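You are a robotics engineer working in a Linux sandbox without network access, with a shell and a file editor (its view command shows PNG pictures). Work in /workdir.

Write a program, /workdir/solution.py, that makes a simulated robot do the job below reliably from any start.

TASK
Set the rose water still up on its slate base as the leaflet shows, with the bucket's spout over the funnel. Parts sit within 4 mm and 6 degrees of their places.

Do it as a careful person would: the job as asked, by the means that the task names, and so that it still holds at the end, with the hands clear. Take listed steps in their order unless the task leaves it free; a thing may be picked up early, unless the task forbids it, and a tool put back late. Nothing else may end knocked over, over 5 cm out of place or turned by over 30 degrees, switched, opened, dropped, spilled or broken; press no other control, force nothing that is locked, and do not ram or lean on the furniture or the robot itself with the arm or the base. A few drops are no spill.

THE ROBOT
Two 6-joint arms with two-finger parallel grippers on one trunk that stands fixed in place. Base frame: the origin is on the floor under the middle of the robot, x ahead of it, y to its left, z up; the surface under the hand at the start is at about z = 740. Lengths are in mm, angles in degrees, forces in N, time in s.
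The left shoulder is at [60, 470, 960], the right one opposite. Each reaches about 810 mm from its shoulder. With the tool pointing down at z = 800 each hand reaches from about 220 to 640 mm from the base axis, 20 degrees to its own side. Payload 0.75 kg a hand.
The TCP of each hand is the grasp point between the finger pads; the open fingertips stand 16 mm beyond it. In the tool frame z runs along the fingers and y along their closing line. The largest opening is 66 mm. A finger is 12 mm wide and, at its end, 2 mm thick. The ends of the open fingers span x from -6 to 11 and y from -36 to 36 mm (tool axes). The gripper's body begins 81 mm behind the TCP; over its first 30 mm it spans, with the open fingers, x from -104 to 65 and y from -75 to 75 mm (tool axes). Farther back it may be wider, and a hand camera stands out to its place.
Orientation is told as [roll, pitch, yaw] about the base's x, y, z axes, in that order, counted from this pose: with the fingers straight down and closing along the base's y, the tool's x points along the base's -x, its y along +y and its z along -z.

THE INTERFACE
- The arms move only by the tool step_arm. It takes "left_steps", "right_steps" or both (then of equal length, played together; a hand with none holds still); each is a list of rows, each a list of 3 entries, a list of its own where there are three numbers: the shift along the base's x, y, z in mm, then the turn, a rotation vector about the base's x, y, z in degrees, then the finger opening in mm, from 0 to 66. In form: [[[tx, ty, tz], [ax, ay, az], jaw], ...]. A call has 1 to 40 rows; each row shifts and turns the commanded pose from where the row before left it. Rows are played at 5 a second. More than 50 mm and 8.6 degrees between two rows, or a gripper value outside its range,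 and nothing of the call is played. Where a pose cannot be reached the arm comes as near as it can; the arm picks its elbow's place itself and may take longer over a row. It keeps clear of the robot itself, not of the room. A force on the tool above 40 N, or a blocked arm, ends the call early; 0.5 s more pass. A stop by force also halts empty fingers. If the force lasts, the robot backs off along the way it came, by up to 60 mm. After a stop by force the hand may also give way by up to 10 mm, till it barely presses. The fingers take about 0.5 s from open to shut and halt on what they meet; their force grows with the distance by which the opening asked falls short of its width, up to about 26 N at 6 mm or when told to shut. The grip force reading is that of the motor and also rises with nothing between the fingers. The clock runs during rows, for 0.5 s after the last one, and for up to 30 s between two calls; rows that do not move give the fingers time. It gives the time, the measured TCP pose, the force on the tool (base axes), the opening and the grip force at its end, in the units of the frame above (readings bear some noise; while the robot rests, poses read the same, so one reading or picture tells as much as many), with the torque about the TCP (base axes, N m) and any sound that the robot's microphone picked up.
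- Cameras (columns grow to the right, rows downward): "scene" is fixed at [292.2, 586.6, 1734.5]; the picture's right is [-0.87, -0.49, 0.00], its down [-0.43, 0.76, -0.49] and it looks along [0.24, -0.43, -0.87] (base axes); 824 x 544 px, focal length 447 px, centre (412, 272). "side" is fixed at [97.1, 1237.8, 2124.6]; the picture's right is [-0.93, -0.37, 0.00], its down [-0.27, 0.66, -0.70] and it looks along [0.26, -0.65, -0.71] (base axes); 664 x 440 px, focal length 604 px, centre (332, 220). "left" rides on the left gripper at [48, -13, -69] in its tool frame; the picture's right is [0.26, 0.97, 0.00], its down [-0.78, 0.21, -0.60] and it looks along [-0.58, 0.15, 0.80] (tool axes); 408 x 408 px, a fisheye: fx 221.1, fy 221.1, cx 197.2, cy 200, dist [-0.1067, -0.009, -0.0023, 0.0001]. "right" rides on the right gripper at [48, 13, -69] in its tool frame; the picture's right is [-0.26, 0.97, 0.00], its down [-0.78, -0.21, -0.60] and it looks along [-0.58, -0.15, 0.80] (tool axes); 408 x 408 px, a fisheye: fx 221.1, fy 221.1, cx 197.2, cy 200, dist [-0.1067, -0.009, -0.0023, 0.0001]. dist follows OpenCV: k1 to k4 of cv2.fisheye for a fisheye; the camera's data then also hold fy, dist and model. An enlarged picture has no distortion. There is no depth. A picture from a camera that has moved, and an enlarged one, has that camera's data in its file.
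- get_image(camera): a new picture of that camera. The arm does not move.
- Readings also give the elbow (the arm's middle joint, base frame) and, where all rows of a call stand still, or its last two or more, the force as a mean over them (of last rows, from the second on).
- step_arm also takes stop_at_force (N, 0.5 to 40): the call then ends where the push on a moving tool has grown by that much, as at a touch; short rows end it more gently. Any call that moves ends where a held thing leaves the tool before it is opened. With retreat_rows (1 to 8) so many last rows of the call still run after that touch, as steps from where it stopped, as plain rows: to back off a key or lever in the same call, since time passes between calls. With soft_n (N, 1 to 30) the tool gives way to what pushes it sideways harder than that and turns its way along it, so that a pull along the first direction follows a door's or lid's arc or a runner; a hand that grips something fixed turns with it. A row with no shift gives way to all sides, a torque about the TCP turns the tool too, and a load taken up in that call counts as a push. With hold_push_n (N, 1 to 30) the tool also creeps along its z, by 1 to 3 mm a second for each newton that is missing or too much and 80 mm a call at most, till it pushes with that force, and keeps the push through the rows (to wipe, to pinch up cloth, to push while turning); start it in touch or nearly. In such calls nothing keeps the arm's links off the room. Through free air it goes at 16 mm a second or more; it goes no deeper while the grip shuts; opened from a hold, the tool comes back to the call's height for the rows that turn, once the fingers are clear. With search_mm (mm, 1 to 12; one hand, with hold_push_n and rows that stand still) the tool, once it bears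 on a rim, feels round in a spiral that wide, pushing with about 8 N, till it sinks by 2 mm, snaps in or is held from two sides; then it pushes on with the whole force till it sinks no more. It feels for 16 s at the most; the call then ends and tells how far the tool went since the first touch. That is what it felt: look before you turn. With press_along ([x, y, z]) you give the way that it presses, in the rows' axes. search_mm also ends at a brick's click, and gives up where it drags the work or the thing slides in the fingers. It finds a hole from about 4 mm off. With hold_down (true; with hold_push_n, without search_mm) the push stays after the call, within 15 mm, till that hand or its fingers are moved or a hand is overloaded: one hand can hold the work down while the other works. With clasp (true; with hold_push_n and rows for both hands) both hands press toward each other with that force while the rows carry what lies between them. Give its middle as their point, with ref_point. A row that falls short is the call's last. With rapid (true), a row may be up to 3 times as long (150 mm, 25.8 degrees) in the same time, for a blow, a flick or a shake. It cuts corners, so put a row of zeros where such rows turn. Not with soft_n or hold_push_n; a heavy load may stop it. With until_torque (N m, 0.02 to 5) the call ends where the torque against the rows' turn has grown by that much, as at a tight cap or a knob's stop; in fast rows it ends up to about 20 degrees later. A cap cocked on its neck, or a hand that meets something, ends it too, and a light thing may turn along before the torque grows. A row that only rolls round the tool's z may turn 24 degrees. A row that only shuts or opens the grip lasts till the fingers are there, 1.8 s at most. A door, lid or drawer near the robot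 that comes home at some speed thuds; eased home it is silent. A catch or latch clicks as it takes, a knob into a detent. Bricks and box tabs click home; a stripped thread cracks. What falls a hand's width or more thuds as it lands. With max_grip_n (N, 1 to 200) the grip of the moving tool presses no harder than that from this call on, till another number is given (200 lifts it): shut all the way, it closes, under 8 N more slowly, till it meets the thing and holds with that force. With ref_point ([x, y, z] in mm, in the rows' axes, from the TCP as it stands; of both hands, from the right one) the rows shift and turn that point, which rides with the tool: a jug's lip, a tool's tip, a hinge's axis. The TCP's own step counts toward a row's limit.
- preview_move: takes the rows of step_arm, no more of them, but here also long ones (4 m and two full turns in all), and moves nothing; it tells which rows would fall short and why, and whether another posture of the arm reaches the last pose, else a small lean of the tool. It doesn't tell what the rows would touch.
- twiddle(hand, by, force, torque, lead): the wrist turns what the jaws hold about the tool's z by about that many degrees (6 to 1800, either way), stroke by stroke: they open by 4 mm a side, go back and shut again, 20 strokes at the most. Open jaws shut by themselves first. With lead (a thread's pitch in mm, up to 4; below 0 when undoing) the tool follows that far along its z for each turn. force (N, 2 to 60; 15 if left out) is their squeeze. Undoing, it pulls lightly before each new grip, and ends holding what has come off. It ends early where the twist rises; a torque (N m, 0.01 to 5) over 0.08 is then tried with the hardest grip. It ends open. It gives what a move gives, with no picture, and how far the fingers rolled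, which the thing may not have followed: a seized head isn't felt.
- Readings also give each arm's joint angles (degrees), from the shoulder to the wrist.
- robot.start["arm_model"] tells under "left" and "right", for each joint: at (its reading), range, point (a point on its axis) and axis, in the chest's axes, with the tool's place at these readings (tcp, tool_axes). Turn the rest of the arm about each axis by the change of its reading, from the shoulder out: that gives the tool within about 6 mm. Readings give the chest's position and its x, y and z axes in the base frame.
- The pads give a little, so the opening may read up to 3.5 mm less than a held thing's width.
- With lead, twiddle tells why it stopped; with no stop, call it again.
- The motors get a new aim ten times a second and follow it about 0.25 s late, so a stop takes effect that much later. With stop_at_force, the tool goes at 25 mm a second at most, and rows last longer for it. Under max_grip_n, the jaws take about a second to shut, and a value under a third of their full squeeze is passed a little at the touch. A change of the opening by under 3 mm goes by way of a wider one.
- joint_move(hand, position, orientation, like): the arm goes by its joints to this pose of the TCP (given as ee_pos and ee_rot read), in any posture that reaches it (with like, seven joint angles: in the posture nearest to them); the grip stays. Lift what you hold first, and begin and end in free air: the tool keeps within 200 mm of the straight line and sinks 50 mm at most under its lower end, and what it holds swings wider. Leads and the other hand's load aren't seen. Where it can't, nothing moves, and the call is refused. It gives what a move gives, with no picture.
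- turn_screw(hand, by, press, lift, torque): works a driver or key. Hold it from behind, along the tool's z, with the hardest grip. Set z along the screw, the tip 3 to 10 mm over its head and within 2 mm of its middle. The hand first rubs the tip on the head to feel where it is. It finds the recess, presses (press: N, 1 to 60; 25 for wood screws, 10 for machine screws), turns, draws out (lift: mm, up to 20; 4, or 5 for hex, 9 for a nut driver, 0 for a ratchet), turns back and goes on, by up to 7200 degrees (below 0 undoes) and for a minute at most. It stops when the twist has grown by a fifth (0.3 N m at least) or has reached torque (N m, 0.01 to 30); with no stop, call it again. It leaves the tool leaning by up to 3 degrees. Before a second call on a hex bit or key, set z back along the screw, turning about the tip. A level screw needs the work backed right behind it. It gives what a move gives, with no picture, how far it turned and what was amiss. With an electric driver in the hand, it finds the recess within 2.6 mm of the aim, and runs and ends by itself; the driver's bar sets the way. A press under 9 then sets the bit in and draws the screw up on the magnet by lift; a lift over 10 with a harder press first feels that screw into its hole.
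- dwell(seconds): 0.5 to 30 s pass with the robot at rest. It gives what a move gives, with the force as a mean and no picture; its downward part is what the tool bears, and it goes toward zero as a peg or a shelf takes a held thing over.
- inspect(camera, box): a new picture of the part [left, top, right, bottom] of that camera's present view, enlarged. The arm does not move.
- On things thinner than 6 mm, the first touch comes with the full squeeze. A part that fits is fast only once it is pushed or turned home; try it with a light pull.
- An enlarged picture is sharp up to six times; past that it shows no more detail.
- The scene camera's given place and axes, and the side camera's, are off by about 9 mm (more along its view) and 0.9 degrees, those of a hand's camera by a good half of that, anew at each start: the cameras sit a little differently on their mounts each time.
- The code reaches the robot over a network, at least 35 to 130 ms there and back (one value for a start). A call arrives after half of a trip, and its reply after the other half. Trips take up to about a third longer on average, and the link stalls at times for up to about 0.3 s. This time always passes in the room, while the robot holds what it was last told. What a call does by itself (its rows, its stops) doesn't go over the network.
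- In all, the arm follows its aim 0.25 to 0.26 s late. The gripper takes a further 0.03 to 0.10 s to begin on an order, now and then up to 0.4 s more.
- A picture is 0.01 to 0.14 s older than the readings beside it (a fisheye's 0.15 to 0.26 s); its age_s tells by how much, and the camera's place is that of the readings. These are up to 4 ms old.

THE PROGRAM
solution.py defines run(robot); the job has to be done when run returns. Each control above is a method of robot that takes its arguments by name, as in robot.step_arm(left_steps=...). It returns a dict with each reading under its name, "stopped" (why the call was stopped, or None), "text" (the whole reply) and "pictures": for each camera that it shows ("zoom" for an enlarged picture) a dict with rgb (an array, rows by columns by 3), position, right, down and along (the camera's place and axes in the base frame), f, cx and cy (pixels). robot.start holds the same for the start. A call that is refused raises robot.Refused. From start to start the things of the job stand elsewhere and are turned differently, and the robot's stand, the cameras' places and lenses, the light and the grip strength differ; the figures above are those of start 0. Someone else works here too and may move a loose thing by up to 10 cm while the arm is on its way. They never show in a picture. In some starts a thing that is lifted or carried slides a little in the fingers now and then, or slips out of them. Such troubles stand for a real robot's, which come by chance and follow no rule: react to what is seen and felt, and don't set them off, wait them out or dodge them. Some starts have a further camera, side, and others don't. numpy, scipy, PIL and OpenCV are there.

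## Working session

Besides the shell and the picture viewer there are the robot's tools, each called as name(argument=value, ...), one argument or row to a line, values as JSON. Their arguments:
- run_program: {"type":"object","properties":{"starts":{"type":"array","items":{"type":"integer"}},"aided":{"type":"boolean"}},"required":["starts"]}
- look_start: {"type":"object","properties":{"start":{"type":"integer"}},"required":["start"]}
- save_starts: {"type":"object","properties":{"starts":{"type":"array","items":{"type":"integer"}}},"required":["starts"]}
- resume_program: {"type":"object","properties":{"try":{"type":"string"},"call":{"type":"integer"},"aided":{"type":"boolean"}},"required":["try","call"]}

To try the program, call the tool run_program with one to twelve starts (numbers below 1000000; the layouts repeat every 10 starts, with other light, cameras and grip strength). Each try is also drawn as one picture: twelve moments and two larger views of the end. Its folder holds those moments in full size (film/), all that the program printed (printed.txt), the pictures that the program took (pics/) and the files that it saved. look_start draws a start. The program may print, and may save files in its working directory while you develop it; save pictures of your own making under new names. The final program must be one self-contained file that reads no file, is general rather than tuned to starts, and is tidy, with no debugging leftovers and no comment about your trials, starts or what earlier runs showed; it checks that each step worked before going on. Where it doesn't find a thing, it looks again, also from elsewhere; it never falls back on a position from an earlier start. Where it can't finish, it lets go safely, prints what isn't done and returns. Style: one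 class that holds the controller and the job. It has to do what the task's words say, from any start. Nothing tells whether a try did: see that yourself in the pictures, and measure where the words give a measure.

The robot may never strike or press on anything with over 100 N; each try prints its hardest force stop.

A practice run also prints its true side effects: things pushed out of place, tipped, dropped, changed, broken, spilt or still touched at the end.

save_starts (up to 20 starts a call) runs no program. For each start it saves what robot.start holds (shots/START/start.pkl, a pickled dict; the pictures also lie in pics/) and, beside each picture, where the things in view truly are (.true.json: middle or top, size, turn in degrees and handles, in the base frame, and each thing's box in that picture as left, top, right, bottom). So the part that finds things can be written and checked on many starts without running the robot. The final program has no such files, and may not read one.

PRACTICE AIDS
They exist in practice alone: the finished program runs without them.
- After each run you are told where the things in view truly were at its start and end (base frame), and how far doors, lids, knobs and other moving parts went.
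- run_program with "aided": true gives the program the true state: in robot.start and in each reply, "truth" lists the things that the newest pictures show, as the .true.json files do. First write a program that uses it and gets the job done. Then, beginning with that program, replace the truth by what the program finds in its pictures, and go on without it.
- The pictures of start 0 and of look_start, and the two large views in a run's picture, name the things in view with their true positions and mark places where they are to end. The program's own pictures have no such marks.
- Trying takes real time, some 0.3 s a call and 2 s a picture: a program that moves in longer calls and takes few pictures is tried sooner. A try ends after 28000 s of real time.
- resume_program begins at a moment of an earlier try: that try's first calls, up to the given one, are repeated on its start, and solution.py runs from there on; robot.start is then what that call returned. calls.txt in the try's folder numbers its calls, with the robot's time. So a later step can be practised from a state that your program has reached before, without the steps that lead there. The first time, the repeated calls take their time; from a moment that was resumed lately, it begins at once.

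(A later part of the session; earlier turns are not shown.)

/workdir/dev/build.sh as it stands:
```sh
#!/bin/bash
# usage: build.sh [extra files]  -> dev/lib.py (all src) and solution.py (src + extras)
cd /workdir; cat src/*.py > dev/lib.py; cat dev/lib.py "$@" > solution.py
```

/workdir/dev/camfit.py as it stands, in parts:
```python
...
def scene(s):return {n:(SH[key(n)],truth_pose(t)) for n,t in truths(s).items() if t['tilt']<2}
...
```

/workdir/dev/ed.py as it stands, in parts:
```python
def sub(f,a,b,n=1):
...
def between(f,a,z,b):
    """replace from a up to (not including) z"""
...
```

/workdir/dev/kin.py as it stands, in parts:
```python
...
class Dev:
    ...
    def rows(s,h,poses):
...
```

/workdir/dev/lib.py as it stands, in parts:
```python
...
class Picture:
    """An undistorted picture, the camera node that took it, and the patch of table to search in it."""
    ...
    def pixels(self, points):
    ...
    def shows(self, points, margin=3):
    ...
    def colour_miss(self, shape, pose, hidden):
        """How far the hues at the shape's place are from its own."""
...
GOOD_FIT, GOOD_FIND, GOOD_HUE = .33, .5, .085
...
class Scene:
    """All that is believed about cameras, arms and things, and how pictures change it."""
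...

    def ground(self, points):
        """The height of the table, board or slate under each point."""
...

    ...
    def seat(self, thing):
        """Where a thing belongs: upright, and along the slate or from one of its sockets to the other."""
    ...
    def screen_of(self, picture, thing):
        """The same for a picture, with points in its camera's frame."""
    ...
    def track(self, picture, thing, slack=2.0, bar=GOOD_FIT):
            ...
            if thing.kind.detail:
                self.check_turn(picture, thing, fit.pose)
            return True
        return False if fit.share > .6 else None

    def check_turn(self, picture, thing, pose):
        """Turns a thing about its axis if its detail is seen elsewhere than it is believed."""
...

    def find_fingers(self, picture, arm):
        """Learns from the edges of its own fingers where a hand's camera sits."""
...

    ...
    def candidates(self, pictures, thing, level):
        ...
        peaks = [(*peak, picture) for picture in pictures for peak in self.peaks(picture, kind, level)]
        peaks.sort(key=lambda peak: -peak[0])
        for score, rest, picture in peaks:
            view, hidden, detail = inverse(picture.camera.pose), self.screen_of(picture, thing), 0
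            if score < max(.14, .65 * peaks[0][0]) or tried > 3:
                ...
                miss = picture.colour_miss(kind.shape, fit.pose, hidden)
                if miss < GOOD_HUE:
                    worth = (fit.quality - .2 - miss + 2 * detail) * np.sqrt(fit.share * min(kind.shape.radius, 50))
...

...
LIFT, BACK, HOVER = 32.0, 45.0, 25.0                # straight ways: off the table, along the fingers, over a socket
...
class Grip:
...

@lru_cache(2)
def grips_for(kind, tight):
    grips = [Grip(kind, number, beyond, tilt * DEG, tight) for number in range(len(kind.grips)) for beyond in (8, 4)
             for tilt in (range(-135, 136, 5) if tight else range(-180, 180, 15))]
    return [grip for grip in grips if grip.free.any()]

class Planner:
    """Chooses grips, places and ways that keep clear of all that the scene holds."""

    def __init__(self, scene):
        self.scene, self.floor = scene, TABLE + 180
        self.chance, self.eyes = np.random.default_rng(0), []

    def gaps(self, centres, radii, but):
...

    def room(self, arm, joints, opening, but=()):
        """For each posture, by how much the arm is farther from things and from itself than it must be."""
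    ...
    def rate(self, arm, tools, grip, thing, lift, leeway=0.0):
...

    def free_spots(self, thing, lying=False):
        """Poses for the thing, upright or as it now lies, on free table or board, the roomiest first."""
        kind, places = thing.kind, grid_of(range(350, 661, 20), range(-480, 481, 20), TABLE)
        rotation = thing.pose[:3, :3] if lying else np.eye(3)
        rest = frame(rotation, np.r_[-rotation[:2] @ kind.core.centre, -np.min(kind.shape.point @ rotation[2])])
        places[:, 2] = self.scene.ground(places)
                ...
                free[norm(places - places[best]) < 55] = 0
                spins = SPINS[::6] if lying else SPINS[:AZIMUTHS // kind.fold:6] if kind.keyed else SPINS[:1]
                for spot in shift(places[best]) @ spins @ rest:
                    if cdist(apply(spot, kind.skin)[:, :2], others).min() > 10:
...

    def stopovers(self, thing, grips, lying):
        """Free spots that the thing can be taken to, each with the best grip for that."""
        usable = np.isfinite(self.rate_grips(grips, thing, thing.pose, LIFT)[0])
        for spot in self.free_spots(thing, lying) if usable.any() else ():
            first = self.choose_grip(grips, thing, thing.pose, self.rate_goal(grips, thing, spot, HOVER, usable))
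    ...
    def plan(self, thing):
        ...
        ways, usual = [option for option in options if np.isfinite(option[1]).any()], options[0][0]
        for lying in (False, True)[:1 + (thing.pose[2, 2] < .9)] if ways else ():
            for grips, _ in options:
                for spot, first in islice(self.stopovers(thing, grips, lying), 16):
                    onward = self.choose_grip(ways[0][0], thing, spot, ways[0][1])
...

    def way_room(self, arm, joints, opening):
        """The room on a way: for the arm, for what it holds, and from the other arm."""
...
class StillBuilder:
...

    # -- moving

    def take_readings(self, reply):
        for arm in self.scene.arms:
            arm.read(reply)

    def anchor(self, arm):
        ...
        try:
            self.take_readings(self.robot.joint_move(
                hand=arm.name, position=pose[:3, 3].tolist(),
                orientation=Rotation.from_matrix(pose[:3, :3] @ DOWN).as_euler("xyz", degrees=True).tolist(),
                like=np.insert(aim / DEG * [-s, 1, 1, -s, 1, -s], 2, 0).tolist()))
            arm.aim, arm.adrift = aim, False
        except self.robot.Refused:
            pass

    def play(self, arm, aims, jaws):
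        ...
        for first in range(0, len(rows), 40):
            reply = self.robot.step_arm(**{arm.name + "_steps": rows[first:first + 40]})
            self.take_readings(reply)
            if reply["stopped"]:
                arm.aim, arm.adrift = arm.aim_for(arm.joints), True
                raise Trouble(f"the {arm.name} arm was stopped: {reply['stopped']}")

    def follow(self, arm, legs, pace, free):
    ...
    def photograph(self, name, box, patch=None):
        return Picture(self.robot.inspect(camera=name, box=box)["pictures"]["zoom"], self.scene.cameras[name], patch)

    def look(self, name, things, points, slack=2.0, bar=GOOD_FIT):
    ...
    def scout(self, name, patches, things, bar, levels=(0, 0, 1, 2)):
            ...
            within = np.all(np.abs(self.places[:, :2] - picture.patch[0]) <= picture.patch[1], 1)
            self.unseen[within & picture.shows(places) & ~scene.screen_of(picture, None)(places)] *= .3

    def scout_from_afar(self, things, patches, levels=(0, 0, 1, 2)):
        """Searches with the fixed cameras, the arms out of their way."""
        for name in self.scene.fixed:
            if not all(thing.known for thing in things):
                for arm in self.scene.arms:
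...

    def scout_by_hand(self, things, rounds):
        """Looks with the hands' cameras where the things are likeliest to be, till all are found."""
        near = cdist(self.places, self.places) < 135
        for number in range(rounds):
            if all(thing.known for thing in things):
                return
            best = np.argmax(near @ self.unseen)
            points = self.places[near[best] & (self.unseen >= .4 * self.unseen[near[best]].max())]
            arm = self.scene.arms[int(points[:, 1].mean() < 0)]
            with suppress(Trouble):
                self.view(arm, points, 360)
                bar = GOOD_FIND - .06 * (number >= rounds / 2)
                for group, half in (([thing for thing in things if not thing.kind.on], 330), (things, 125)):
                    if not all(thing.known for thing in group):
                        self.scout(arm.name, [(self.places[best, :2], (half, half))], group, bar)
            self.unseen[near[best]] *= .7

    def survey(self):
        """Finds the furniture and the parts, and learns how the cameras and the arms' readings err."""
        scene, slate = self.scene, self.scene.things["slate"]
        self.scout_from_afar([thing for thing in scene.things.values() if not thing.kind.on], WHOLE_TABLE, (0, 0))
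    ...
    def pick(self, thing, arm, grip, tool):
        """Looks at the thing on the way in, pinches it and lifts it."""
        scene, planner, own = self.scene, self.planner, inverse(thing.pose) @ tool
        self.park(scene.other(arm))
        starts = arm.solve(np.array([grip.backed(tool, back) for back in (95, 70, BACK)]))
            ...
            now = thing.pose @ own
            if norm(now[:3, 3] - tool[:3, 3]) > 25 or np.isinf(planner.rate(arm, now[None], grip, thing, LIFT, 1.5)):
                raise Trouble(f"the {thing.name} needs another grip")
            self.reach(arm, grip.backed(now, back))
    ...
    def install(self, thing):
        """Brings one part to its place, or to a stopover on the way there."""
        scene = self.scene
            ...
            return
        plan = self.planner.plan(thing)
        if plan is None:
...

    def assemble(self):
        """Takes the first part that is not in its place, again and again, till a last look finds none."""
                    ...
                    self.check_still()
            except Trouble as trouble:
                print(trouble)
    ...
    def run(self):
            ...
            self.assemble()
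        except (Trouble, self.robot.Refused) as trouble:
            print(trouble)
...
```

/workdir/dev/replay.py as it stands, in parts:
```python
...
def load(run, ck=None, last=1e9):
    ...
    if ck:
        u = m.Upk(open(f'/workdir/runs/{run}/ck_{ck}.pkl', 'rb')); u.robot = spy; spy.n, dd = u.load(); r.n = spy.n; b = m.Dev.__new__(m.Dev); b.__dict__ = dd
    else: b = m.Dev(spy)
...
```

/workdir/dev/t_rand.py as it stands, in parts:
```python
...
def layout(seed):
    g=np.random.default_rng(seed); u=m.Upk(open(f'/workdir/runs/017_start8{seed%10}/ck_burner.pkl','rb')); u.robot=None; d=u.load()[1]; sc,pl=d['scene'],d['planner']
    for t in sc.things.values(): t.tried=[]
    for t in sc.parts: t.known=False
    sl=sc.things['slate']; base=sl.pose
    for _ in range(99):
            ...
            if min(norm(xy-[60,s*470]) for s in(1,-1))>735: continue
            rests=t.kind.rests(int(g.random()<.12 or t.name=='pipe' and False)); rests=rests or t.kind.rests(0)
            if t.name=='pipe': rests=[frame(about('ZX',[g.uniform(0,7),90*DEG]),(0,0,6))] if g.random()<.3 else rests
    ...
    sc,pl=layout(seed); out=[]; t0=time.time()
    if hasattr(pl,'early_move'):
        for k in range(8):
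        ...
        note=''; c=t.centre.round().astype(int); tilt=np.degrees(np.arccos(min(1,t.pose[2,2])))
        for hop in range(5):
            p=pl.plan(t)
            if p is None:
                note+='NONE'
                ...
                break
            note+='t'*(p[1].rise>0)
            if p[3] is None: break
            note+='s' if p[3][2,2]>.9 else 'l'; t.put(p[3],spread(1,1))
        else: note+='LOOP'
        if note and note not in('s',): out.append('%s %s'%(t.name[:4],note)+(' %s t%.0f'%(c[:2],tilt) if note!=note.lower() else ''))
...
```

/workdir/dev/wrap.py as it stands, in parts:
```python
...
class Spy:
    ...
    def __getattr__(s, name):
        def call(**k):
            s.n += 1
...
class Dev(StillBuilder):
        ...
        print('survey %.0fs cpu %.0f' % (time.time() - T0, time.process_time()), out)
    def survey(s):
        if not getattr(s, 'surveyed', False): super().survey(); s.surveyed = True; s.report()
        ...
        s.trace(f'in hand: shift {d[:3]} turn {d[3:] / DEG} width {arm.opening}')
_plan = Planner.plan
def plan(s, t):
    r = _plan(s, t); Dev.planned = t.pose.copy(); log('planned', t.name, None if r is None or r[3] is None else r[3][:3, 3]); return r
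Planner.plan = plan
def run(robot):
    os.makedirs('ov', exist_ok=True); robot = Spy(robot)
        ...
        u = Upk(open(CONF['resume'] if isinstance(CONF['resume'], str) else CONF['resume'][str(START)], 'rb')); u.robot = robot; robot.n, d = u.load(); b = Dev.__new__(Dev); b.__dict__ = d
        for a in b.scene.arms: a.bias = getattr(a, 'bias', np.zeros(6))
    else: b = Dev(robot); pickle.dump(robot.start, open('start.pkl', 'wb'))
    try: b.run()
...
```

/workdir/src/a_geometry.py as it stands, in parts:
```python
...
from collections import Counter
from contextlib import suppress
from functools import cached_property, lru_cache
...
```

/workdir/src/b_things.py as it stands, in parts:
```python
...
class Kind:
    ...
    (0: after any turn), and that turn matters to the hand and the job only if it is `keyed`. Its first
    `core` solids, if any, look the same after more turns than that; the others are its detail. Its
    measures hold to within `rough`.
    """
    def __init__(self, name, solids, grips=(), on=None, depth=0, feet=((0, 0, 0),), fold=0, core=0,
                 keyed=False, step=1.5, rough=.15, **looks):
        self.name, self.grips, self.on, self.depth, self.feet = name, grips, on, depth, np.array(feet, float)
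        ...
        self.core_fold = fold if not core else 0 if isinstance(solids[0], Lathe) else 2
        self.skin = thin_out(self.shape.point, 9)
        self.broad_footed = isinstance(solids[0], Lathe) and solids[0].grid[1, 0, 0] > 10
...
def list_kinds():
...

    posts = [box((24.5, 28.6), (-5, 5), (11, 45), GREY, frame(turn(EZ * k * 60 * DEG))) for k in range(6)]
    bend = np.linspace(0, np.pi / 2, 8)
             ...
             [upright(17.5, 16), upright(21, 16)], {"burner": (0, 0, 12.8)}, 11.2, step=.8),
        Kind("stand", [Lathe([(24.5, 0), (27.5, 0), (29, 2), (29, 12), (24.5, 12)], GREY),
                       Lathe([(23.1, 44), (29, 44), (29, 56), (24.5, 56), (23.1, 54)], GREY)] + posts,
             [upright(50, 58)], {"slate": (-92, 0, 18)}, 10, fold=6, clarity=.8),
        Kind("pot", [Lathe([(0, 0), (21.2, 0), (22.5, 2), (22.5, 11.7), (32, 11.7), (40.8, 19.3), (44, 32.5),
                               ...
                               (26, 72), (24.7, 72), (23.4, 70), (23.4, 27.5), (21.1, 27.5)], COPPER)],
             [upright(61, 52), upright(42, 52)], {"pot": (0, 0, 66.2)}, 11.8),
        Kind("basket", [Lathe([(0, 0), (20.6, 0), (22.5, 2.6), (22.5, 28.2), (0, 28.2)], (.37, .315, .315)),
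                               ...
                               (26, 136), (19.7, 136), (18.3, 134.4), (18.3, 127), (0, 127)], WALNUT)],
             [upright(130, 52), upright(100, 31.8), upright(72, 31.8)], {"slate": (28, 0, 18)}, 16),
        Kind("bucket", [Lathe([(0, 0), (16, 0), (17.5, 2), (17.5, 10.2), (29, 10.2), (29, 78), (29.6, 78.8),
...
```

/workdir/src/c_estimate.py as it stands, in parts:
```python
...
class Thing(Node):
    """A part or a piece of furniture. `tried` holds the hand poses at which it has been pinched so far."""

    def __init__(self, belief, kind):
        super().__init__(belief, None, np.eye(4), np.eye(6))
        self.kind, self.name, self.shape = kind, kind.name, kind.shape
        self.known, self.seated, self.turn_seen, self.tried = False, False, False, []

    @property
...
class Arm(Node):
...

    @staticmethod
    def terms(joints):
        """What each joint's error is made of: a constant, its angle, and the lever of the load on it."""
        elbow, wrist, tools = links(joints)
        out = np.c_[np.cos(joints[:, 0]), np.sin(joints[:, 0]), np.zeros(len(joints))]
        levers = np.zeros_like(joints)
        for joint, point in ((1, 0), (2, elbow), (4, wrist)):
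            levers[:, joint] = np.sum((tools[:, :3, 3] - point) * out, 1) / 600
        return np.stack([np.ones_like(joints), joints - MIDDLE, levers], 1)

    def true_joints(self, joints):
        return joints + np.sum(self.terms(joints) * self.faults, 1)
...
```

```bash
cd /workdir/dev; export OMP_NUM_THREADS=1 OPENBLAS_NUM_THREADS=1; cat > t_dark.py <<'E'
from replay import *
import re
for run in sys.argv[1:]:
    m,b,r=load(run,None,36); out={}
    tr=m.Scene.track
    def track(s,pic,t,*a):
        ok=tr(s,pic,t,*a)
        if ok and t.kind.on and pic.camera in [s.cameras[n] for n in s.fixed]:
            pose=m.inverse(pic.camera.pose)@t.pose; eye=m.inverse(pose)[:3,3]; colour,P,N=t.shape.patches[0 if t.name!='stand' else 1]
            P=P[np.sum(m.unit(eye-P)*N,1)>.25]; P=m.apply(pose,P[~t.shape.hides(P,eye,-.3)]); P=P[pic.shows(P)]
            if len(P)>8: out[t.name,pic.tag[5:]]=(np.median(pic.rgb[tuple(pic.pixels(P).astype(int).T[::-1])],0).astype(int).tolist(),int(np.median(pic.rgb)),round(pic.colour_miss(t.shape,pose,lambda p:p[:,2]<0),2))
        return ok
    m.Scene.track=track
    try: b.run()
    except Diverged: pass
    print(run[-2:],{k[1]:v for k,v in out.items() if k[0]=='stand'},'others: worst hue',max((v[2],k[0],v[0]) for k,v in out.items() if k[0]!='stand'),'darkest',min((round(np.mean(v[0])/v[1],2),k[0],v[0]) for k,v in out.items() if k[0]!='stand'),flush=True)
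E
(python t_dark.py 017_start8{0,1,2,3,4} 016_start7{1,2,3} > /tmp/r1.txt 2>&1 &); python t_dark.py 017_start8{5,6,8,9} 016_start7{4,6,7} | grep -v survey; sleep 30; grep -v survey /tmp/r1.txt
```

```text
85 {'scene': ([28, 27, 25], 107, np.float64(0.07)), 'side': ([25, 24, 25], 110, np.float64(0.12))} others: worst hue (np.float64(0.05), 'basket', [73, 66, 73]) darkest (np.float64(0.41), 'pillar', [46, 35, 29])
86 {'scene': ([32, 36, 39], 94, np.float64(0.05)), 'side': ([30, 33, 38], 105, np.float64(0.05))} others: worst hue (np.float64(0.1), 'sieve', [152, 123, 109]) darkest (np.float64(0.32), 'pillar', [43, 35, 29])
88 {} others: worst hue (np.float64(0.05), 'basket', [70, 68, 73]) darkest (np.float64(0.29), 'pillar', [39, 31, 25])
89 {} others: worst hue (np.float64(0.13), 'sieve', [151, 131, 126]) darkest (np.float64(0.42), 'pillar', [53, 36, 25])
74 {'scene': ([44, 44, 46], 88, np.float64(0.0))} others: worst hue (np.float64(0.07), 'basket', [92, 66, 71]) darkest (np.float64(0.36), 'column', [76, 34, 10])
76 {'scene': ([36, 39, 42], 136, np.float64(0.02)), 'side': ([45, 51, 56], 131, np.float64(0.04))} others: worst hue (np.float64(0.1), 'bottle', [144, 126, 131]) darkest (np.float64(0.33), 'pillar', [54, 43, 34])
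77 {'scene': ([31, 31, 30], 91, np.float64(0.06))} others: worst hue (np.float64(0.06), 'basket', [91, 72, 53]) darkest (np.float64(0.36), 'pillar', [54, 39, 29])
80 {'scene': ([29, 30, 34], 123, np.float64(0.03))} others: worst hue (np.float64(0.04), 'basket', [82, 65, 56]) darkest (np.float64(0.43), 'coil', [80, 50, 32])
81 {'scene': ([27, 29, 32], 111, np.float64(0.02)), 'side': ([38, 41, 44], 100, np.float64(0.02))} others: worst hue (np.float64(0.19), 'pot', [48, 48, 37]) darkest (np.float64(0.39), 'pillar', [51, 38, 30])
82 {'side': ([21, 23, 21], 66, np.float64(0.03)), 'scene': ([27, 27, 24], 100, np.float64(0.06))} others: worst hue (np.float64(0.19), 'coil', [37, 38, 40]) darkest (np.float64(0.4), 'pillar', [51, 34, 22])
83 {'scene': ([42, 42, 41], 123, np.float64(0.09))} others: worst hue (np.float64(0.07), 'basket', [88, 60, 46]) darkest (np.float64(0.48), 'pillar', [55, 38, 27])
84 {'scene': ([27, 29, 33], 109, np.float64(0.07)), 'side': ([25, 24, 26], 76, np.float64(0.03))} others: worst hue (np.float64(0.07), 'basket', [78, 75, 92]) darkest (np.float64(0.25), 'column', [51, 22, 9])
71 {'scene': ([29, 31, 35], 110, np.float64(0.02)), 'side': ([42, 46, 51], 114, np.float64(0.02))} others: worst hue (np.float64(0.05), 'basket', [82, 69, 82]) darkest (np.float64(0.37), 'pillar', [52, 37, 30])
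72 {'scene': ([32, 30, 29], 111, np.float64(0.05)), 'side': ([25, 23, 23], 77, np.float64(0.05))} others: worst hue (np.float64(0.04), 'bottle', [121, 58, 66]) darkest (np.float64(0.33), 'column', [69, 36, 22])
73 {'scene': ([36, 37, 39], 125, np.float64(0.0))} others: worst hue (np.float64(0.05), 'basket', [89, 60, 49]) darkest (np.float64(0.39), 'pillar', [55, 39, 29])
```

```bash
cd /workdir/dev; export OMP_NUM_THREADS=1 OPENBLAS_NUM_THREADS=1; cat > t_uns.py <<'E'
from replay import *
m,b,r=load(sys.argv[1],None,int(sys.argv[2])); v=m.StillBuilder.view; first=[1]
def view(s,arm,points,distance,but=()):
    if distance==360:
        if first.pop() if first else 0: print('\n'.join(''.join(' .:oO#'[min(5,int(np.log(max(x,1e-3)/.004)/1.1))] for x in row) for row in s.unseen.reshape(33,12).T[::-1,::-1]))
        print(arm.name,points.mean(0)[:2],len(points),end='; ')
    return v(s,arm,points,distance,but)
m.StillBuilder.view=view
try: b.run()
except Diverged as e: print('diverged',e)
E
python t_uns.py 017_start86 105
```

```text
:::::###########::               
:::::##########o          .      
::::o#########:         ..##.    
:::                    ooooo     
::             o.         ::     
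:      o#. o.  #.  #             
    .: ##.     o:.               
    .          oo  .   .         
                      o::        
                      #o:        
        .        :::::::         
        # :::::::::##::: :      :
left [700. 240.] 21; left [712.5 332.5] 16; left [721.5 169.2] 13; left [656. 360.] 10; left [703.6 352.7] 11; right [ 380. -160.] 4; left [721.5 236.9] 13; right [ 660. -420.] 2; left [613.3 373.3] 6; left [540.  40.] 1; left [726.7 353.3] 6; left [433.3 333.3] 3; left [720. 420.] 4; left [704. 192.] 10; left [513.3 333.3] 3; right [ 400.  -146.7] 6; survey 104s cpu 105 ['wick holder MISSING']
diverged (106, 'inspect')
```

```bash
cd /workdir/dev; cat > e7.py <<'E'
from ed import *
# stand: colour only where it is broad; two-ended things
sub('b','''(11, 45), GREY, frame(turn(EZ * k * 60 * DEG)))''','''(11, 45), None, frame(turn(EZ * k * 60 * DEG)))''')
sub('b','''(29, 12), (24.5, 12)], GREY),''','''(29, 12), (24.5, 12)]),''')
sub('b','''10, fold=6, clarity=.8),''','''10, fold=6, two_ended=True, clarity=.8),''')
sub('b','''{"pot": (0, 0, 66.2)}, 11.8),''','''{"pot": (0, 0, 66.2)}, 11.8, two_ended=True),''')
sub('b','''{"slate": (28, 0, 18)}, 16),''','''{"slate": (28, 0, 18)}, 16,
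             two_ended=True),''')
sub('b','''                 keyed=False, step=1.5,''','''                 keyed=False, two_ended=False, step=1.5,''')
sub('b','''the others are its detail. Its
    measures hold to within `rough`.''','''the others are its detail. It is
    `two_ended` if it looks much the same upside down. Its measures hold to within `rough`.''')
sub('b','''        self.skin = thin_out''','''        self.flip = frame(turn(EX * np.pi), 2 * self.shape.centre) if two_ended else None
        self.skin = thin_out''')
sub('e','''                self.check_turn(picture, thing, fit.pose)
''','''                self.check_turn(picture, thing, fit.pose)
            if thing.kind.flip is not None and thing.parent is None and picture.camera.parent and fit.share > .7:
                self.check_ends(picture, thing, fit)
''')
sub('e','''    def find_fingers(self''','''    def check_ends(self, picture, thing, fit):
        """Turns a thing end for end if it fits clearly better so."""
        other = fit_near(picture, thing.shape, fit.pose @ thing.kind.flip, spread(2, 2), self.screen_of(picture, thing))
        if other.quality > fit.quality + .08:
            thing.put(picture.camera.pose @ other.pose, spread(2, 2), picture.camera)

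    def find_fingers(self''')
sub('g','''        scene, planner, own = self.scene, self.planner, inverse(thing.pose) @ tool
''','''        scene, planner, own, axis = self.scene, self.planner, inverse(thing.pose) @ tool, thing.pose[:3, 2]
''')
sub('g','''            if norm(now[:3, 3] - tool[:3, 3]) > 25 or np.isinf(planner.rate(arm, now[None], grip, thing, LIFT, 1.5)):
''','''            moved = norm(now[:3, 3] - tool[:3, 3]) > 25 or thing.pose[:3, 2] @ axis < .8
            if moved or np.isinf(planner.rate(arm, now[None], grip, thing, LIFT, 1.5)):
''')
# hints and likely places
sub('c','''    """A part or a piece of furniture. `tried` holds the hand poses at which it has been pinched so far."""
''','''    """A part or a piece of furniture.

    `tried` holds the hand poses at which it has been pinched so far, `hints` the places that looked like it.
    """
''')
sub('c','''        self.known, self.seated, self.turn_seen, self.tried = False, False, False, []
''','''        self.known = self.seated = self.turn_seen = False
        self.tried, self.hints = [], []
''')
sub('e','''        peaks.sort(key=lambda peak: -peak[0])
''','''        peaks.sort(key=lambda peak: -peak[0])
        thing.hints += [rest[:3, 3] for score, rest, _ in peaks[:1] if score > .3]
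''')
sub('g','''            self.unseen[within & picture.shows(places) & ~scene.screen_of(picture, None)(places)] *= .3
''','''            self.unseen[within & picture.shows(places) & ~scene.screen_of(picture, None)(places)] *= .3
        for thing in things:
            for hint in thing.hints if name in scene.fixed and not thing.known else ():
                self.unseen[np.argmin(norm(self.places - hint))] += 3
            thing.hints.clear()
''')
between('g','    def scout_by_hand','    def survey','''    def scout_by_hand(self, things, rounds):
        """Looks with the hands' cameras where the things are likeliest to be, till all are found."""
        near = np.maximum(1 - (cdist(self.places, self.places) / 150) ** 4, 0)
        for number in range(rounds):
            if all(thing.known for thing in things):
                return
            odds = self.unseen * np.where(self.planner.out_of_the_way(self.places), .03, 1)
            best = np.argmax(near @ odds)
            around = near[best] > .3
            points = self.places[around & (odds >= .4 * odds[around].max())]
            arm = self.scene.arms[int(points[:, 1].mean() < 0)]
            with suppress(Trouble):
                self.view(arm, points, 360)
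                bar = GOOD_FIND - .06 * (number >= rounds / 2)
                for group, half in (([thing for thing in things if not thing.kind.on], 330), (things, 135)):
                    if not all(thing.known for thing in group):
                        self.scout(arm.name, [(self.places[best, :2], (half, half))], group, bar)
            self.unseen[around] *= .6

''')
sub('f','''    def room(self, arm''','''    def out_of_the_way(self, places):
        """Which places on the table lie under or behind the leaflet, or too far from both shoulders."""
        leaflet = self.scene.things["leaflet"]
        far = np.min([norm((places - arm.shoulder[:3, 3])[:, :2]) for arm in self.scene.arms], 0) > 780
        x, y, _ = apply(inverse(leaflet.pose), places).T
        return far | (leaflet.known & (np.abs(x) < leaflet.shape.half[0] + 20) & (y > 0))

    def room(self, arm''')
# thin sites
sub('f','''@lru_cache(2)
def grips_for(kind, tight):
    grips = [Grip(kind, number, beyond, tilt * DEG, tight) for number in range(len(kind.grips)) for beyond in (8, 4)
''','''@lru_cache(None)
def grips_for(kind, tight):
    grips = [Grip(kind, number, beyond, tilt * DEG, tight) for number, (_, width) in enumerate(kind.grips)
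             for beyond in ((8, 4, 2.5) if width < 14 else (8, 4))
''')
# attitudes, foresight
sub('f','''    def free_spots(self, thing, lying=False):
        """Poses for the thing, upright or as it now lies, on free table or board, the roomiest first."""
        kind, places = thing.kind, grid_of(range(350, 661, 20), range(-480, 481, 20), TABLE)
        rotation = thing.pose[:3, :3] if lying else np.eye(3)
''','''    @staticmethod
    def attitudes(thing):
        """How a thing may be put down on its way: upright, or as it now lies, or from upside down on its side."""
        lying = [] if thing.pose[2, 2] > .9 else [thing.pose] if thing.pose[2, 2] > -.75 else thing.kind.rests(1)[:1]
        return [np.eye(3)] + [pose[:3, :3] for pose in lying]

    def free_spots(self, thing, rotation=np.eye(3)):
        """Poses for the thing in an attitude on free table or board, the roomiest first."""
        kind, places = thing.kind, grid_of(range(350, 661, 20), range(-480, 481, 20), TABLE)
        spins = SPINS[::6] if rotation[2, 2] < 1 else SPINS[:AZIMUTHS // kind.fold:6] if kind.keyed else SPINS[:1]
''')
sub('f','''                spins = SPINS[::6] if lying else SPINS[:AZIMUTHS // kind.fold:6] if kind.keyed else SPINS[:1]
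''','')
sub('f','def stopovers(self, thing, grips, lying)','def stopovers(self, thing, grips, rotation)')
sub('f','self.free_spots(thing, lying)','self.free_spots(thing, rotation)')
sub('f','for lying in (False, True)[:1 + (thing.pose[2, 2] < .9)] if ways else ():','for rotation in self.attitudes(thing) if ways else ():')
sub('f','self.stopovers(thing, grips, lying), 16','self.stopovers(thing, grips, rotation), 16')
sub('f','''    def way_room(self''','''    def is_open(self, thing, moves, plenty=1):
        """Whether grips enough will reach a thing when its turn comes, if some parts are moved to other poses."""
        with self.scene.foreseen(thing, moves):
            return any(np.isfinite(self.rate_grips(grips_for(thing.kind, tight), thing, thing.pose, LIFT)[0]).sum()
                       >= plenty * enough for tight, enough in ((False, 2), (True, 20)))

    def set_aside(self, part, thing):
        """The move that takes a part to a spot where the thing, which may be that part, will be open; or None."""
        for rotation in self.attitudes(part):
            for tight in (False, True):
                for spot, first in islice(self.stopovers(part, grips_for(part.kind, tight), rotation), 8):
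                    if self.is_open(thing, {part: spot}, 3 if part is thing else .5):
                        return part, *first[1:], spot
        return None

    def next_move(self, thing):
        """(part, arm, grip, hand pose, stopover) for what is to be moved now that it is the thing's turn, or None.

        That is the thing itself, unless a later part would be walled in by the still, or one stands in its way.
        """
        later = [part for part in self.scene.parts_after(thing) if part.known and not part.seated]
        for part in [part for part in later if part not in self.open]:
            if self.is_open(part, {}):
                self.open.add(part)
            elif move := self.set_aside(part, part):
                return move
        if plan := self.plan(thing):
            return thing, *plan
        for part in later if not self.is_open(thing, {}, .5) else ():
            if norm(part.centre - thing.centre) < 250 and self.is_open(thing, {part: shift(-1000 * EZ)}, .5):
                if move := self.set_aside(part, thing):
                    return move
        return None

    def way_room(self''')
sub('f','''        self.chance, self.eyes = np.random.default_rng(0), []
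''','''        self.chance, self.eyes, self.open = np.random.default_rng(0), [], set()
''')
sub('e','''    def ground(self, points):''','''    def parts_after(self, thing):
        return self.parts[self.parts.index(thing) + 1:]

    @contextmanager
    def foreseen(self, thing, moves):
        """For a while, has the scene as it will be when a thing's turn comes, with some parts moved to other poses."""
        present = [(part, part.parent, part.local, part.known) for part in self.parts]
        for part in self.parts:
            if part in moves or thing in self.parts_after(part) and not part.seated:
                part.parent, part.local, part.known = None, moves.get(part, self.seat(part)), True
        yield
        for part, part.parent, part.local, part.known in present:
            pass

    def ground(self, points):''')
sub('e','''        for part, part.parent, part.local, part.known in present:
            pass
''','''        for part, state in zip(self.parts, present):
            part.parent, part.local, part.known = state
''')
sub('e','present = [(part, part.parent, part.local, part.known)','present = [(part.parent, part.local, part.known)')
sub('a','from contextlib import suppress','from contextlib import contextmanager, suppress')
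between('g','        plan = self.planner.plan(thing)','    def assemble','''        move = self.planner.next_move(thing)
        if move is None:
            self.look_closely(thing)
            raise Trouble(f"no grip takes the {thing.name} to its place")
        part, arm, grip, tool, stopover = move
        self.pick(part, arm, grip, tool)
        if stopover is None:
            self.insert(arm)
            self.check_seated(thing, [arm.name] + scene.fixed)
        else:
            self.set_down(arm, stopover)

''')
sub('g','''"""Brings one part to its place, or to a stopover on the way there."""''','''"""Makes one move toward having a part in its place."""''')
sub('w','''_plan = Planner.plan
def plan(s, t):
    r = _plan(s, t); Dev.planned = t.pose.copy(); log('planned', t.name, None if r is None or r[3] is None else r[3][:3, 3]); return r
Planner.plan = plan''','''_plan = Planner.next_move
def plan(s, t):
    r = _plan(s, t); Dev.planned = r and r[0].pose.copy(); log('planned', t.name, 'NOTHING' if r is None else (r[0].name, None if r[4] is None else r[4][:3, 3])); return r
Planner.next_move = plan
_ends = Scene.check_ends
def ends(s, pic, t, fit):
    was = t.pose; _ends(s, pic, t, fit); log('ends', t.name, 'q%.2f other %.2f' % (fit.quality, LAST['fit'].quality), 'FLIPPED' * int(was[:3, 2] @ t.pose[:3, 2] < 0)); LAST['fit'] = fit
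Scene.check_ends = ends''')
sub('w',"        for a in b.scene.arms: a.bias = getattr(a, 'bias', np.zeros(6))\n","        patch(b)\n")
sub('w',"def run(robot):","def patch(b):\n    b.planner.__dict__.setdefault('open', set())\n    for t in b.scene.things.values(): t.__dict__.setdefault('hints', []); t.__dict__.setdefault('tried', [])\ndef run(robot):")
E
python e7.py; sed -i 's/b.__dict__ = dd$/b.__dict__ = dd; m.patch(b)/' replay.py
python - <<'E'
s=open('/workdir/dev/t_rand.py').read()
i=s.index("    if hasattr(pl,'early_move')"); j=s.index("    for t in sc.parts:\n        note")
s=s[:i]+s[j:]
s=s.replace("p=pl.plan(t)\n","p=pl.next_move(t)\n").replace("for hop in range(5)","for hop in range(7)").replace("            note+='t'*","            part,p=p[0],p[1:]; note+='<%s>'%part.name[:4] if part is not t else ''\n            note+='t'*").replace("t.put(p[3],spread(1,1))\n        else","part.put(p[3],spread(1,1))\n        else").replace("    for t in sc.things.values(): t.tried=[]","    pl.open=set()\n    for t in sc.things.values(): t.tried=[]")
open('/workdir/dev/t_rand.py','w').write(s)
E
cd ..; dev/build.sh dev/wrap.py; cd dev; export OMP_NUM_THREADS=1 OPENBLAS_NUM_THREADS=1; (timeout 500 python t_rand.py - 1 8 9 22 30 39 > /tmp/r1.txt 2>&1 &); timeout 500 python t_rand.py - 42 44 48 51 52 0 6 7 ; sleep 20; cat /tmp/r1.txt
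```

```text
42 27s [549 -27] 90 wick tl, stan t
44 38s [491 -85] -92 burn t, pipe NONE [ 736 -313] t90
48 54s [635 133] -1 stan ts, pill l, pipe NONE [ 737 -222] t90
51 8s [ 652 -125] -10 
52 174s [542 -22] -96 siev lllllllLOOP [487 419] t127, pipe NONE [ 653 -202] t90
0 16s [518 -39] -98 
6 15s [580 -91] -9 buck t
7 17s [487   7] 171 
1 36s [ 650 -111] -11 wick t, stan <pot>st, bask l
8 40s [630 117] -6 bott st, funn st, pipe l
9 122s [476 -26] 92 burn <wick>ts, siev lllllllLOOP [445 385] t127
22 20s [532 -37] 77 burn <dome>st, wick t, buck t
30 38s [502 -33] 83 burn <siev>s, pipe NONE [ 759 -511] t90
```

```bash
cd /workdir/dev; cat > e8.py <<'E'
from ed import *
between('f','def grips_for','class Planner','''def grips_for(kind, tight):
    """All ways to pinch a kind of thing; a slender one lying flat leaves room for the fingers' very ends alone."""
    grips = []
    for tilt in np.array(range(-135, 136, 5) if tight else range(-180, 180, 15)) * DEG:
        depths = [8, 4] + [max(2.5 - 5 * abs(np.cos(tilt)), 0)] * int(kind.slender and abs(np.cos(tilt)) < .8)
        grips += [Grip(kind, number, beyond, tilt, tight) for number in range(len(kind.grips)) for beyond in depths]
    return [grip for grip in grips if grip.free.any()]


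''')
sub('b','''        self.skin = thin_out''','''        self.slender = isinstance(solids[0], Tube)
        self.skin = thin_out''')
E
python e8.py; sed -i "s/t.name=='pipe' and False/False) * (t.name!='sieve'/" t_rand.py; grep -n "rests=t.kind" t_rand.py; cd ..; dev/build.sh dev/wrap.py; cd dev; export OMP_NUM_THREADS=1 OPENBLAS_NUM_THREADS=1; (timeout 570 python t_rand.py 100 130 > /tmp/r1.txt 2>&1 &); timeout 570 python t_rand.py - 44 48 30 $(seq 130 160) > /tmp/r2.txt; cat /tmp/r1.txt /tmp/r2.txt | cut -c1-200
```

```text
20:            rests=t.kind.rests(int(g.random()<.12 or False) * (t.name!='sieve')); rests=rests or t.kind.rests(0)
100 20s [526 -26] -94 
101 21s [ 652 -127] -9 bott t, funn t
102 19s [524 -21] 89 burn t, wick t
103 87s [ 514 -130] 86 
104 17s [520 -67] -95 
105 25s [453 -90] 177 burn t, wick t, siev t, buck t
106 32s [ 598 -103] -13 burn l
107 20s [488  -9] -13 wick t
108 40s [654 135] -7 wick l, bott t, funn t
109 18s [463  -4] -86 
110 20s [530 -29] 93 wick t
111 23s [ 644 -122] -5 stan t
112 15s [522 -11] -91 burn t
113 13s [ 504 -133] -94 
114 18s [516 -89] -91 wick l
115 14s [ 455 -106] 4 
116 14s [565 -70] 0 
117 15s [497 -22] 168 burn t
118 36s [641 111] 1 burn <wick>tl, bott st, funn tst
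119 14s [479  -8] 95 
120 13s [527 -47] -94 
121 23s [ 653 -120] -13 
122 27s [551 -38] 82 wick t, stan t, pipe t
123 12s [ 529 -137] -93 
44 54s [491 -85] -92 burn t, pipe NONE [ 736 -313] t90
48 48s [635 133] -1 burn <pipe>tl, stan ts, pill l, pipe l
30 20s [502 -33] 83 burn <siev>s, pipe t
130 23s [511 -47] 86 wick t
131 23s [ 655 -114] -9 burn ts, stan t
132 16s [523 -13] -92 
133 101s [ 540 -118] 89 stan t, bask l
134 15s [525 -75] -89 
135 16s [ 449 -119] 10 
136 35s [ 563 -102] 167 wick t
137 11s [496 -17] -14 
138 33s [626 112] 1 pill t
139 21s [458 -14] -96 burn <funn>s
140 18s [519 -25] -87 
141 13s [ 652 -102] -13 burn t, wick t
142 25s [518 -40] -94 burn t, pipe l
143 40s [ 518 -100] 91 colu t
144 12s [518 -93] -93 
145 17s [ 451 -119] -171 burn t, wick t
```

```bash
cd /workdir/dev; export OMP_NUM_THREADS=1 OPENBLAS_NUM_THREADS=1; cat > t_ends.py <<'E'
from replay import *
for run in sys.argv[1:]:
    out=[]
    for ck in ('stand','stand2','column','pillar'):
        if not os.path.exists(f'/workdir/runs/{run}/ck_{ck}.pkl'): continue
        m,b,r=load(run,ck); r.last=r.n+14; b.surveyed=True; b.planner.open=set(b.scene.parts); res=[]
        m.log=lambda *a: res.append(a[2].replace('q','').replace(' other ','/')+a[3]) if a[0]=='ends' else 0
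        try: b.run()
        except Diverged: pass
        out.append(ck+' '+' '.join(res))
    print(run[-2:],'; '.join(out),flush=True)
E
(python t_ends.py 017_start8{0,1,2,3,4} 016_start7{1,2,3} > /tmp/r1.txt 2>&1 &); python t_ends.py 017_start8{5,6,7,8,9} 016_start7{4,6,7}; sleep 15; cat /tmp/r1.txt; python t_cand.py 017_start87 12 stand 594 282 | head
```

```text
85 stand 0.54/0.38 0.53/0.34; column 0.50/0.21 0.49/0.29; pillar 0.76/0.18 0.75/0.24
86 stand 0.57/0.42 0.59/0.42; stand2 0.53/0.37 0.43/0.34; column 0.59/0.40 0.69/0.49; pillar 0.74/0.21 0.74/0.25
the left arm did not get where it was sent
87 stand ; stand2 
88 stand 0.63/0.41 0.61/0.41; column 0.47/0.22 0.46/0.18; pillar 0.77/0.21 0.75/0.25
89 stand 0.57/0.38 0.54/0.41; column 0.49/0.19 0.58/0.28
74 stand 0.58/0.39 0.59/0.40; column 0.54/0.15 0.58/0.21; pillar 0.77/0.24 0.78/0.29
76 stand 0.54/0.44 0.62/0.44; stand2 0.69/0.47 0.61/0.44; column 0.62/0.36 0.70/0.47; pillar 0.77/0.18 0.81/0.24
the left arm was stopped: stopped in row 10 (left hand): the held thing left the tool; the commanded pose is now the measured one
the left arm was stopped: stopped in row 13 (left hand): the held thing left the tool; the commanded pose is now the measured one
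77 stand 0.59/0.41 0.60/0.43; stand2 ; column 0.47/0.18 0.50/0.26; pillar 0.77/0.30 0.76/0.34
80 stand 0.57/0.41 0.57/0.40; column 0.49/0.21 0.50/0.15; pillar 0.73/0.19 0.73/0.26
81 stand 0.55/0.44 0.52/0.43; column 0.63/0.41 0.70/0.47; pillar 0.74/0.38 0.79/0.47
82 stand 0.62/0.39 0.64/0.45; column 0.62/0.36 0.63/0.45; pillar 0.79/0.26 0.80/0.30
83 stand 0.51/0.34 0.50/0.34; column 0.51/0.34 0.53/0.33; pillar 0.77/0.35 0.75/0.37
84 stand 0.57/0.35 0.59/0.36; column 0.51/0.20 0.54/0.18; pillar 0.79/0.29 0.78/0.27
71 stand 0.53/0.25 0.38/0.34; column 0.65/0.40 0.72/0.45; pillar 0.75/0.36 0.79/0.43
72 stand 0.60/0.38 0.61/0.43; column 0.63/0.34 0.63/0.42; pillar 0.79/0.18 0.77/0.25
73 stand 0.34/0.22 0.71/0.41; column 0.56/0.34 0.65/0.33; pillar 0.79/0.37 0.83/0.47
0011_scene L 0 peaks [('0.41', 15), ('0.27', 202), ('0.24', 32), ('0.23', 62)]
    fit 0011_scene [579. 277. 777.] q0.79 s1.00 tilt 0 hue 0.043
diverged (13, 'inspect')
```

```bash
cd /workdir/dev; cat > e9.py <<'E'
from ed import *
sub('e','if other.quality > fit.quality + .08:','if other.quality > max(fit.quality + .08, GOOD_FIND):')
sub('e','if miss < GOOD_HUE:','if miss < GOOD_HUE + .3 * max(0, fit.quality - .55):')
sub('g','''    def take_readings(self, reply):
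        for arm in self.scene.arms:
            arm.read(reply)
''','''    def call(self, control, **arguments):
        """Uses one of the robot's controls; a refusal is a trouble like any other."""
        try:
            return control(**arguments)
        except self.robot.Refused as refusal:
            raise Trouble(f"a call was refused: {refusal}") from refusal

    def take_readings(self, reply):
        for arm in self.scene.arms:
            arm.read(reply)
''')
sub('g','''    # -- moving

    def call(''','''    def call(''')
sub('g','''    def take_readings(self''','''    # -- moving

    def take_readings(self''')
sub('g','''        try:
            self.take_readings(self.robot.joint_move(
                hand=arm.name, position=pose[:3, 3].tolist(),''','''        with suppress(Trouble):
            self.take_readings(self.call(
                self.robot.joint_move, hand=arm.name, position=pose[:3, 3].tolist(),''')
sub('g','''        except self.robot.Refused:
            pass
''','')
sub('g','''            reply = self.robot.step_arm(**{arm.name + "_steps": rows[first:first + 40]})
            self.take_readings(reply)
            if reply["stopped"]:
                arm.aim, arm.adrift = arm.aim_for(arm.joints), True
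                raise Trouble(f"the {arm.name} arm was stopped: {reply['stopped']}")
''','''            try:
                reply = self.call(self.robot.step_arm, **{arm.name + "_steps": rows[first:first + 40]})
                self.take_readings(reply)
                if reply["stopped"]:
                    raise Trouble(f"the {arm.name} arm {reply['stopped']}")
            except Trouble:
                arm.aim, arm.adrift = arm.aim_for(arm.joints), True
                raise
''')
sub('g','''        return Picture(self.robot.inspect(camera=name, box=box)["pictures"]["zoom"], self.scene.cameras[name], patch)
''','''        reply = self.call(self.robot.inspect, camera=name, box=box)
        return Picture(reply["pictures"]["zoom"], self.scene.cameras[name], patch)
''')
sub('g','except (Trouble, self.robot.Refused) as trouble:','except Trouble as trouble:')
E
python e9.py; cd ..; dev/build.sh dev/wrap.py; cp solution.py bak/sol_dev.py; cat > solution.py <<'E'
import json, cv2
def run(robot):
    c = json.load(open('/workdir/dev/conf2.json'))
    k = {'max_grip_n': c['n']} if c['n'] else {}
    r = robot.step_arm(left_steps=[[[0, 0, 0], [0, 0, 0], j] for j in (30.2, 25.4, 20.6, 15.8, 11, 0, 0, 0)], **k)
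    print(r['left_grip_width'], r['left_gripper_force'])
    for s in [[5.1, -2.8, 12.5]] + [[0, 0, c['dz']]] * int(50 / c['dz']):
        r = robot.step_arm(left_steps=[[s, [0, 0, 0], 0]])
        print(r['t'], r['left_ee_pos'][2], r['left_grip_width'], r['left_ft_force'], r.get('heard'), (r['stopped'] or '')[:20])
        robot.inspect(camera='left', box=[100, 100, 308, 308])
        if r['stopped']: break
    robot.dwell(seconds=3); robot.get_image(camera='scene')
E
echo '{"n":0,"dz":5}' > dev/conf2.json
```

```text
(no output)
```

resume_program(
  try="017_start89",
  call=244,
)

```text
start 89: the program ran to its end; ended at 457 s after 25 calls; force stops 0; side effects: still dome is still touched; picture: runs/018_start89/film.png
truly, at the start (base frame, mm): slate still base middle [460.0, -20.0, 757.0], turned -90.0 degrees; spirit burner middle [299.0, 0.0, 752.0], turned -125.0 degrees; brass wick holder middle [289.0, 480.0, 753.0], turned 126.0 degrees; black pot stand middle [355.0, 416.0, 777.0], turned -115.0 degrees; copper pot middle [626.0, -25.0, 779.0], turned -74.0 degrees; sieve plate middle [519.0, 433.0, 759.0], turned 156.0 degrees; copper column middle [590.0, 113.0, 776.0], turned -43.0 degrees; rose petal basket middle [534.0, 271.0, 778.0], turned -40.0 degrees; onion dome middle [341.0, 98.0, 771.0], turned 73.0 degrees; rose water bottle middle [638.0, -128.0, 786.0], turned 100.0 degrees; drip funnel middle [291.0, -484.0, 761.0], turned 19.0 degrees; wooden pillar middle [427.0, -514.0, 808.0], turned -14.0 degrees; cooling bucket middle [546.0, -295.0, 790.0], turned 73.0 degrees; cooling coil middle [331.0, -125.0, 786.0], turned -10.0 degrees; arched steam pipe middle [330.0, -335.0, 768.0], turned 19.0 degrees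; cooler parts board middle [440.0, -335.0, 752.0], turned -90.0 degrees
truly, at the end (base frame, mm): slate still base middle [460.0, -20.0, 757.0], turned -90.0 degrees; spirit burner middle [459.0, 72.0, 770.0], turned -101.0 degrees; brass wick holder middle [459.0, 72.0, 784.0], turned 75.0 degrees; black pot stand middle [460.0, 72.0, 786.0], turned 81.0 degrees; copper pot middle [461.0, 72.0, 841.0], turned -58.0 degrees; sieve plate middle [462.0, 72.0, 877.0], turned 98.0 degrees; copper column middle [461.0, 72.0, 904.0], turned -33.0 degrees; rose petal basket middle [462.0, 71.0, 923.0], turned -53.0 degrees; onion dome middle [344.0, 94.0, 819.0], turned 73.0 degrees; rose water bottle middle [638.0, -128.0, 786.0], turned 100.0 degrees; drip funnel middle [291.0, -484.0, 761.0], turned 19.0 degrees; wooden pillar middle [427.0, -514.0, 808.0], turned -14.0 degrees; cooling bucket middle [546.0, -295.0, 790.0], turned 73.0 degrees; cooling coil middle [331.0, -125.0, 786.0], turned -10.0 degrees; arched steam pipe middle [330.0, -335.0, 768.0], turned 19.0 degrees; boiler parts board middle [440.0, 295.0, 748.0], turned -90.0 degrees
18.1 27.9
444.7 810.0 18.1 [-2.2, 1.7, -2.1] None 
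445.6 811.8 18.1 [-0.6, 1.3, -2.6] None 
446.5 813.8 18.1 [-0.1, 0.3, -2.6] None 
447.3 818.7 18.1 [-0.8, 0.8, -3.6] None 
448.2 823.9 18.1 [0.3, -0.5, -3.8] None 
449.1 828.3 18.1 [0.4, 0.6, -3.9] None 
449.9 833.6 18.1 [0.2, 0.1, -3.5] None 
450.8 839.5 18.1 [-0.2, 1.0, -3.6] None 
451.7 844.5 18.1 [-0.7, 0.1, -4.0] None 
452.5 848.5 18.1 [-0.2, 1.0, -3.9] None 
453.4 853.8 18.1 [0.4, 0.3, -3.9] None
```

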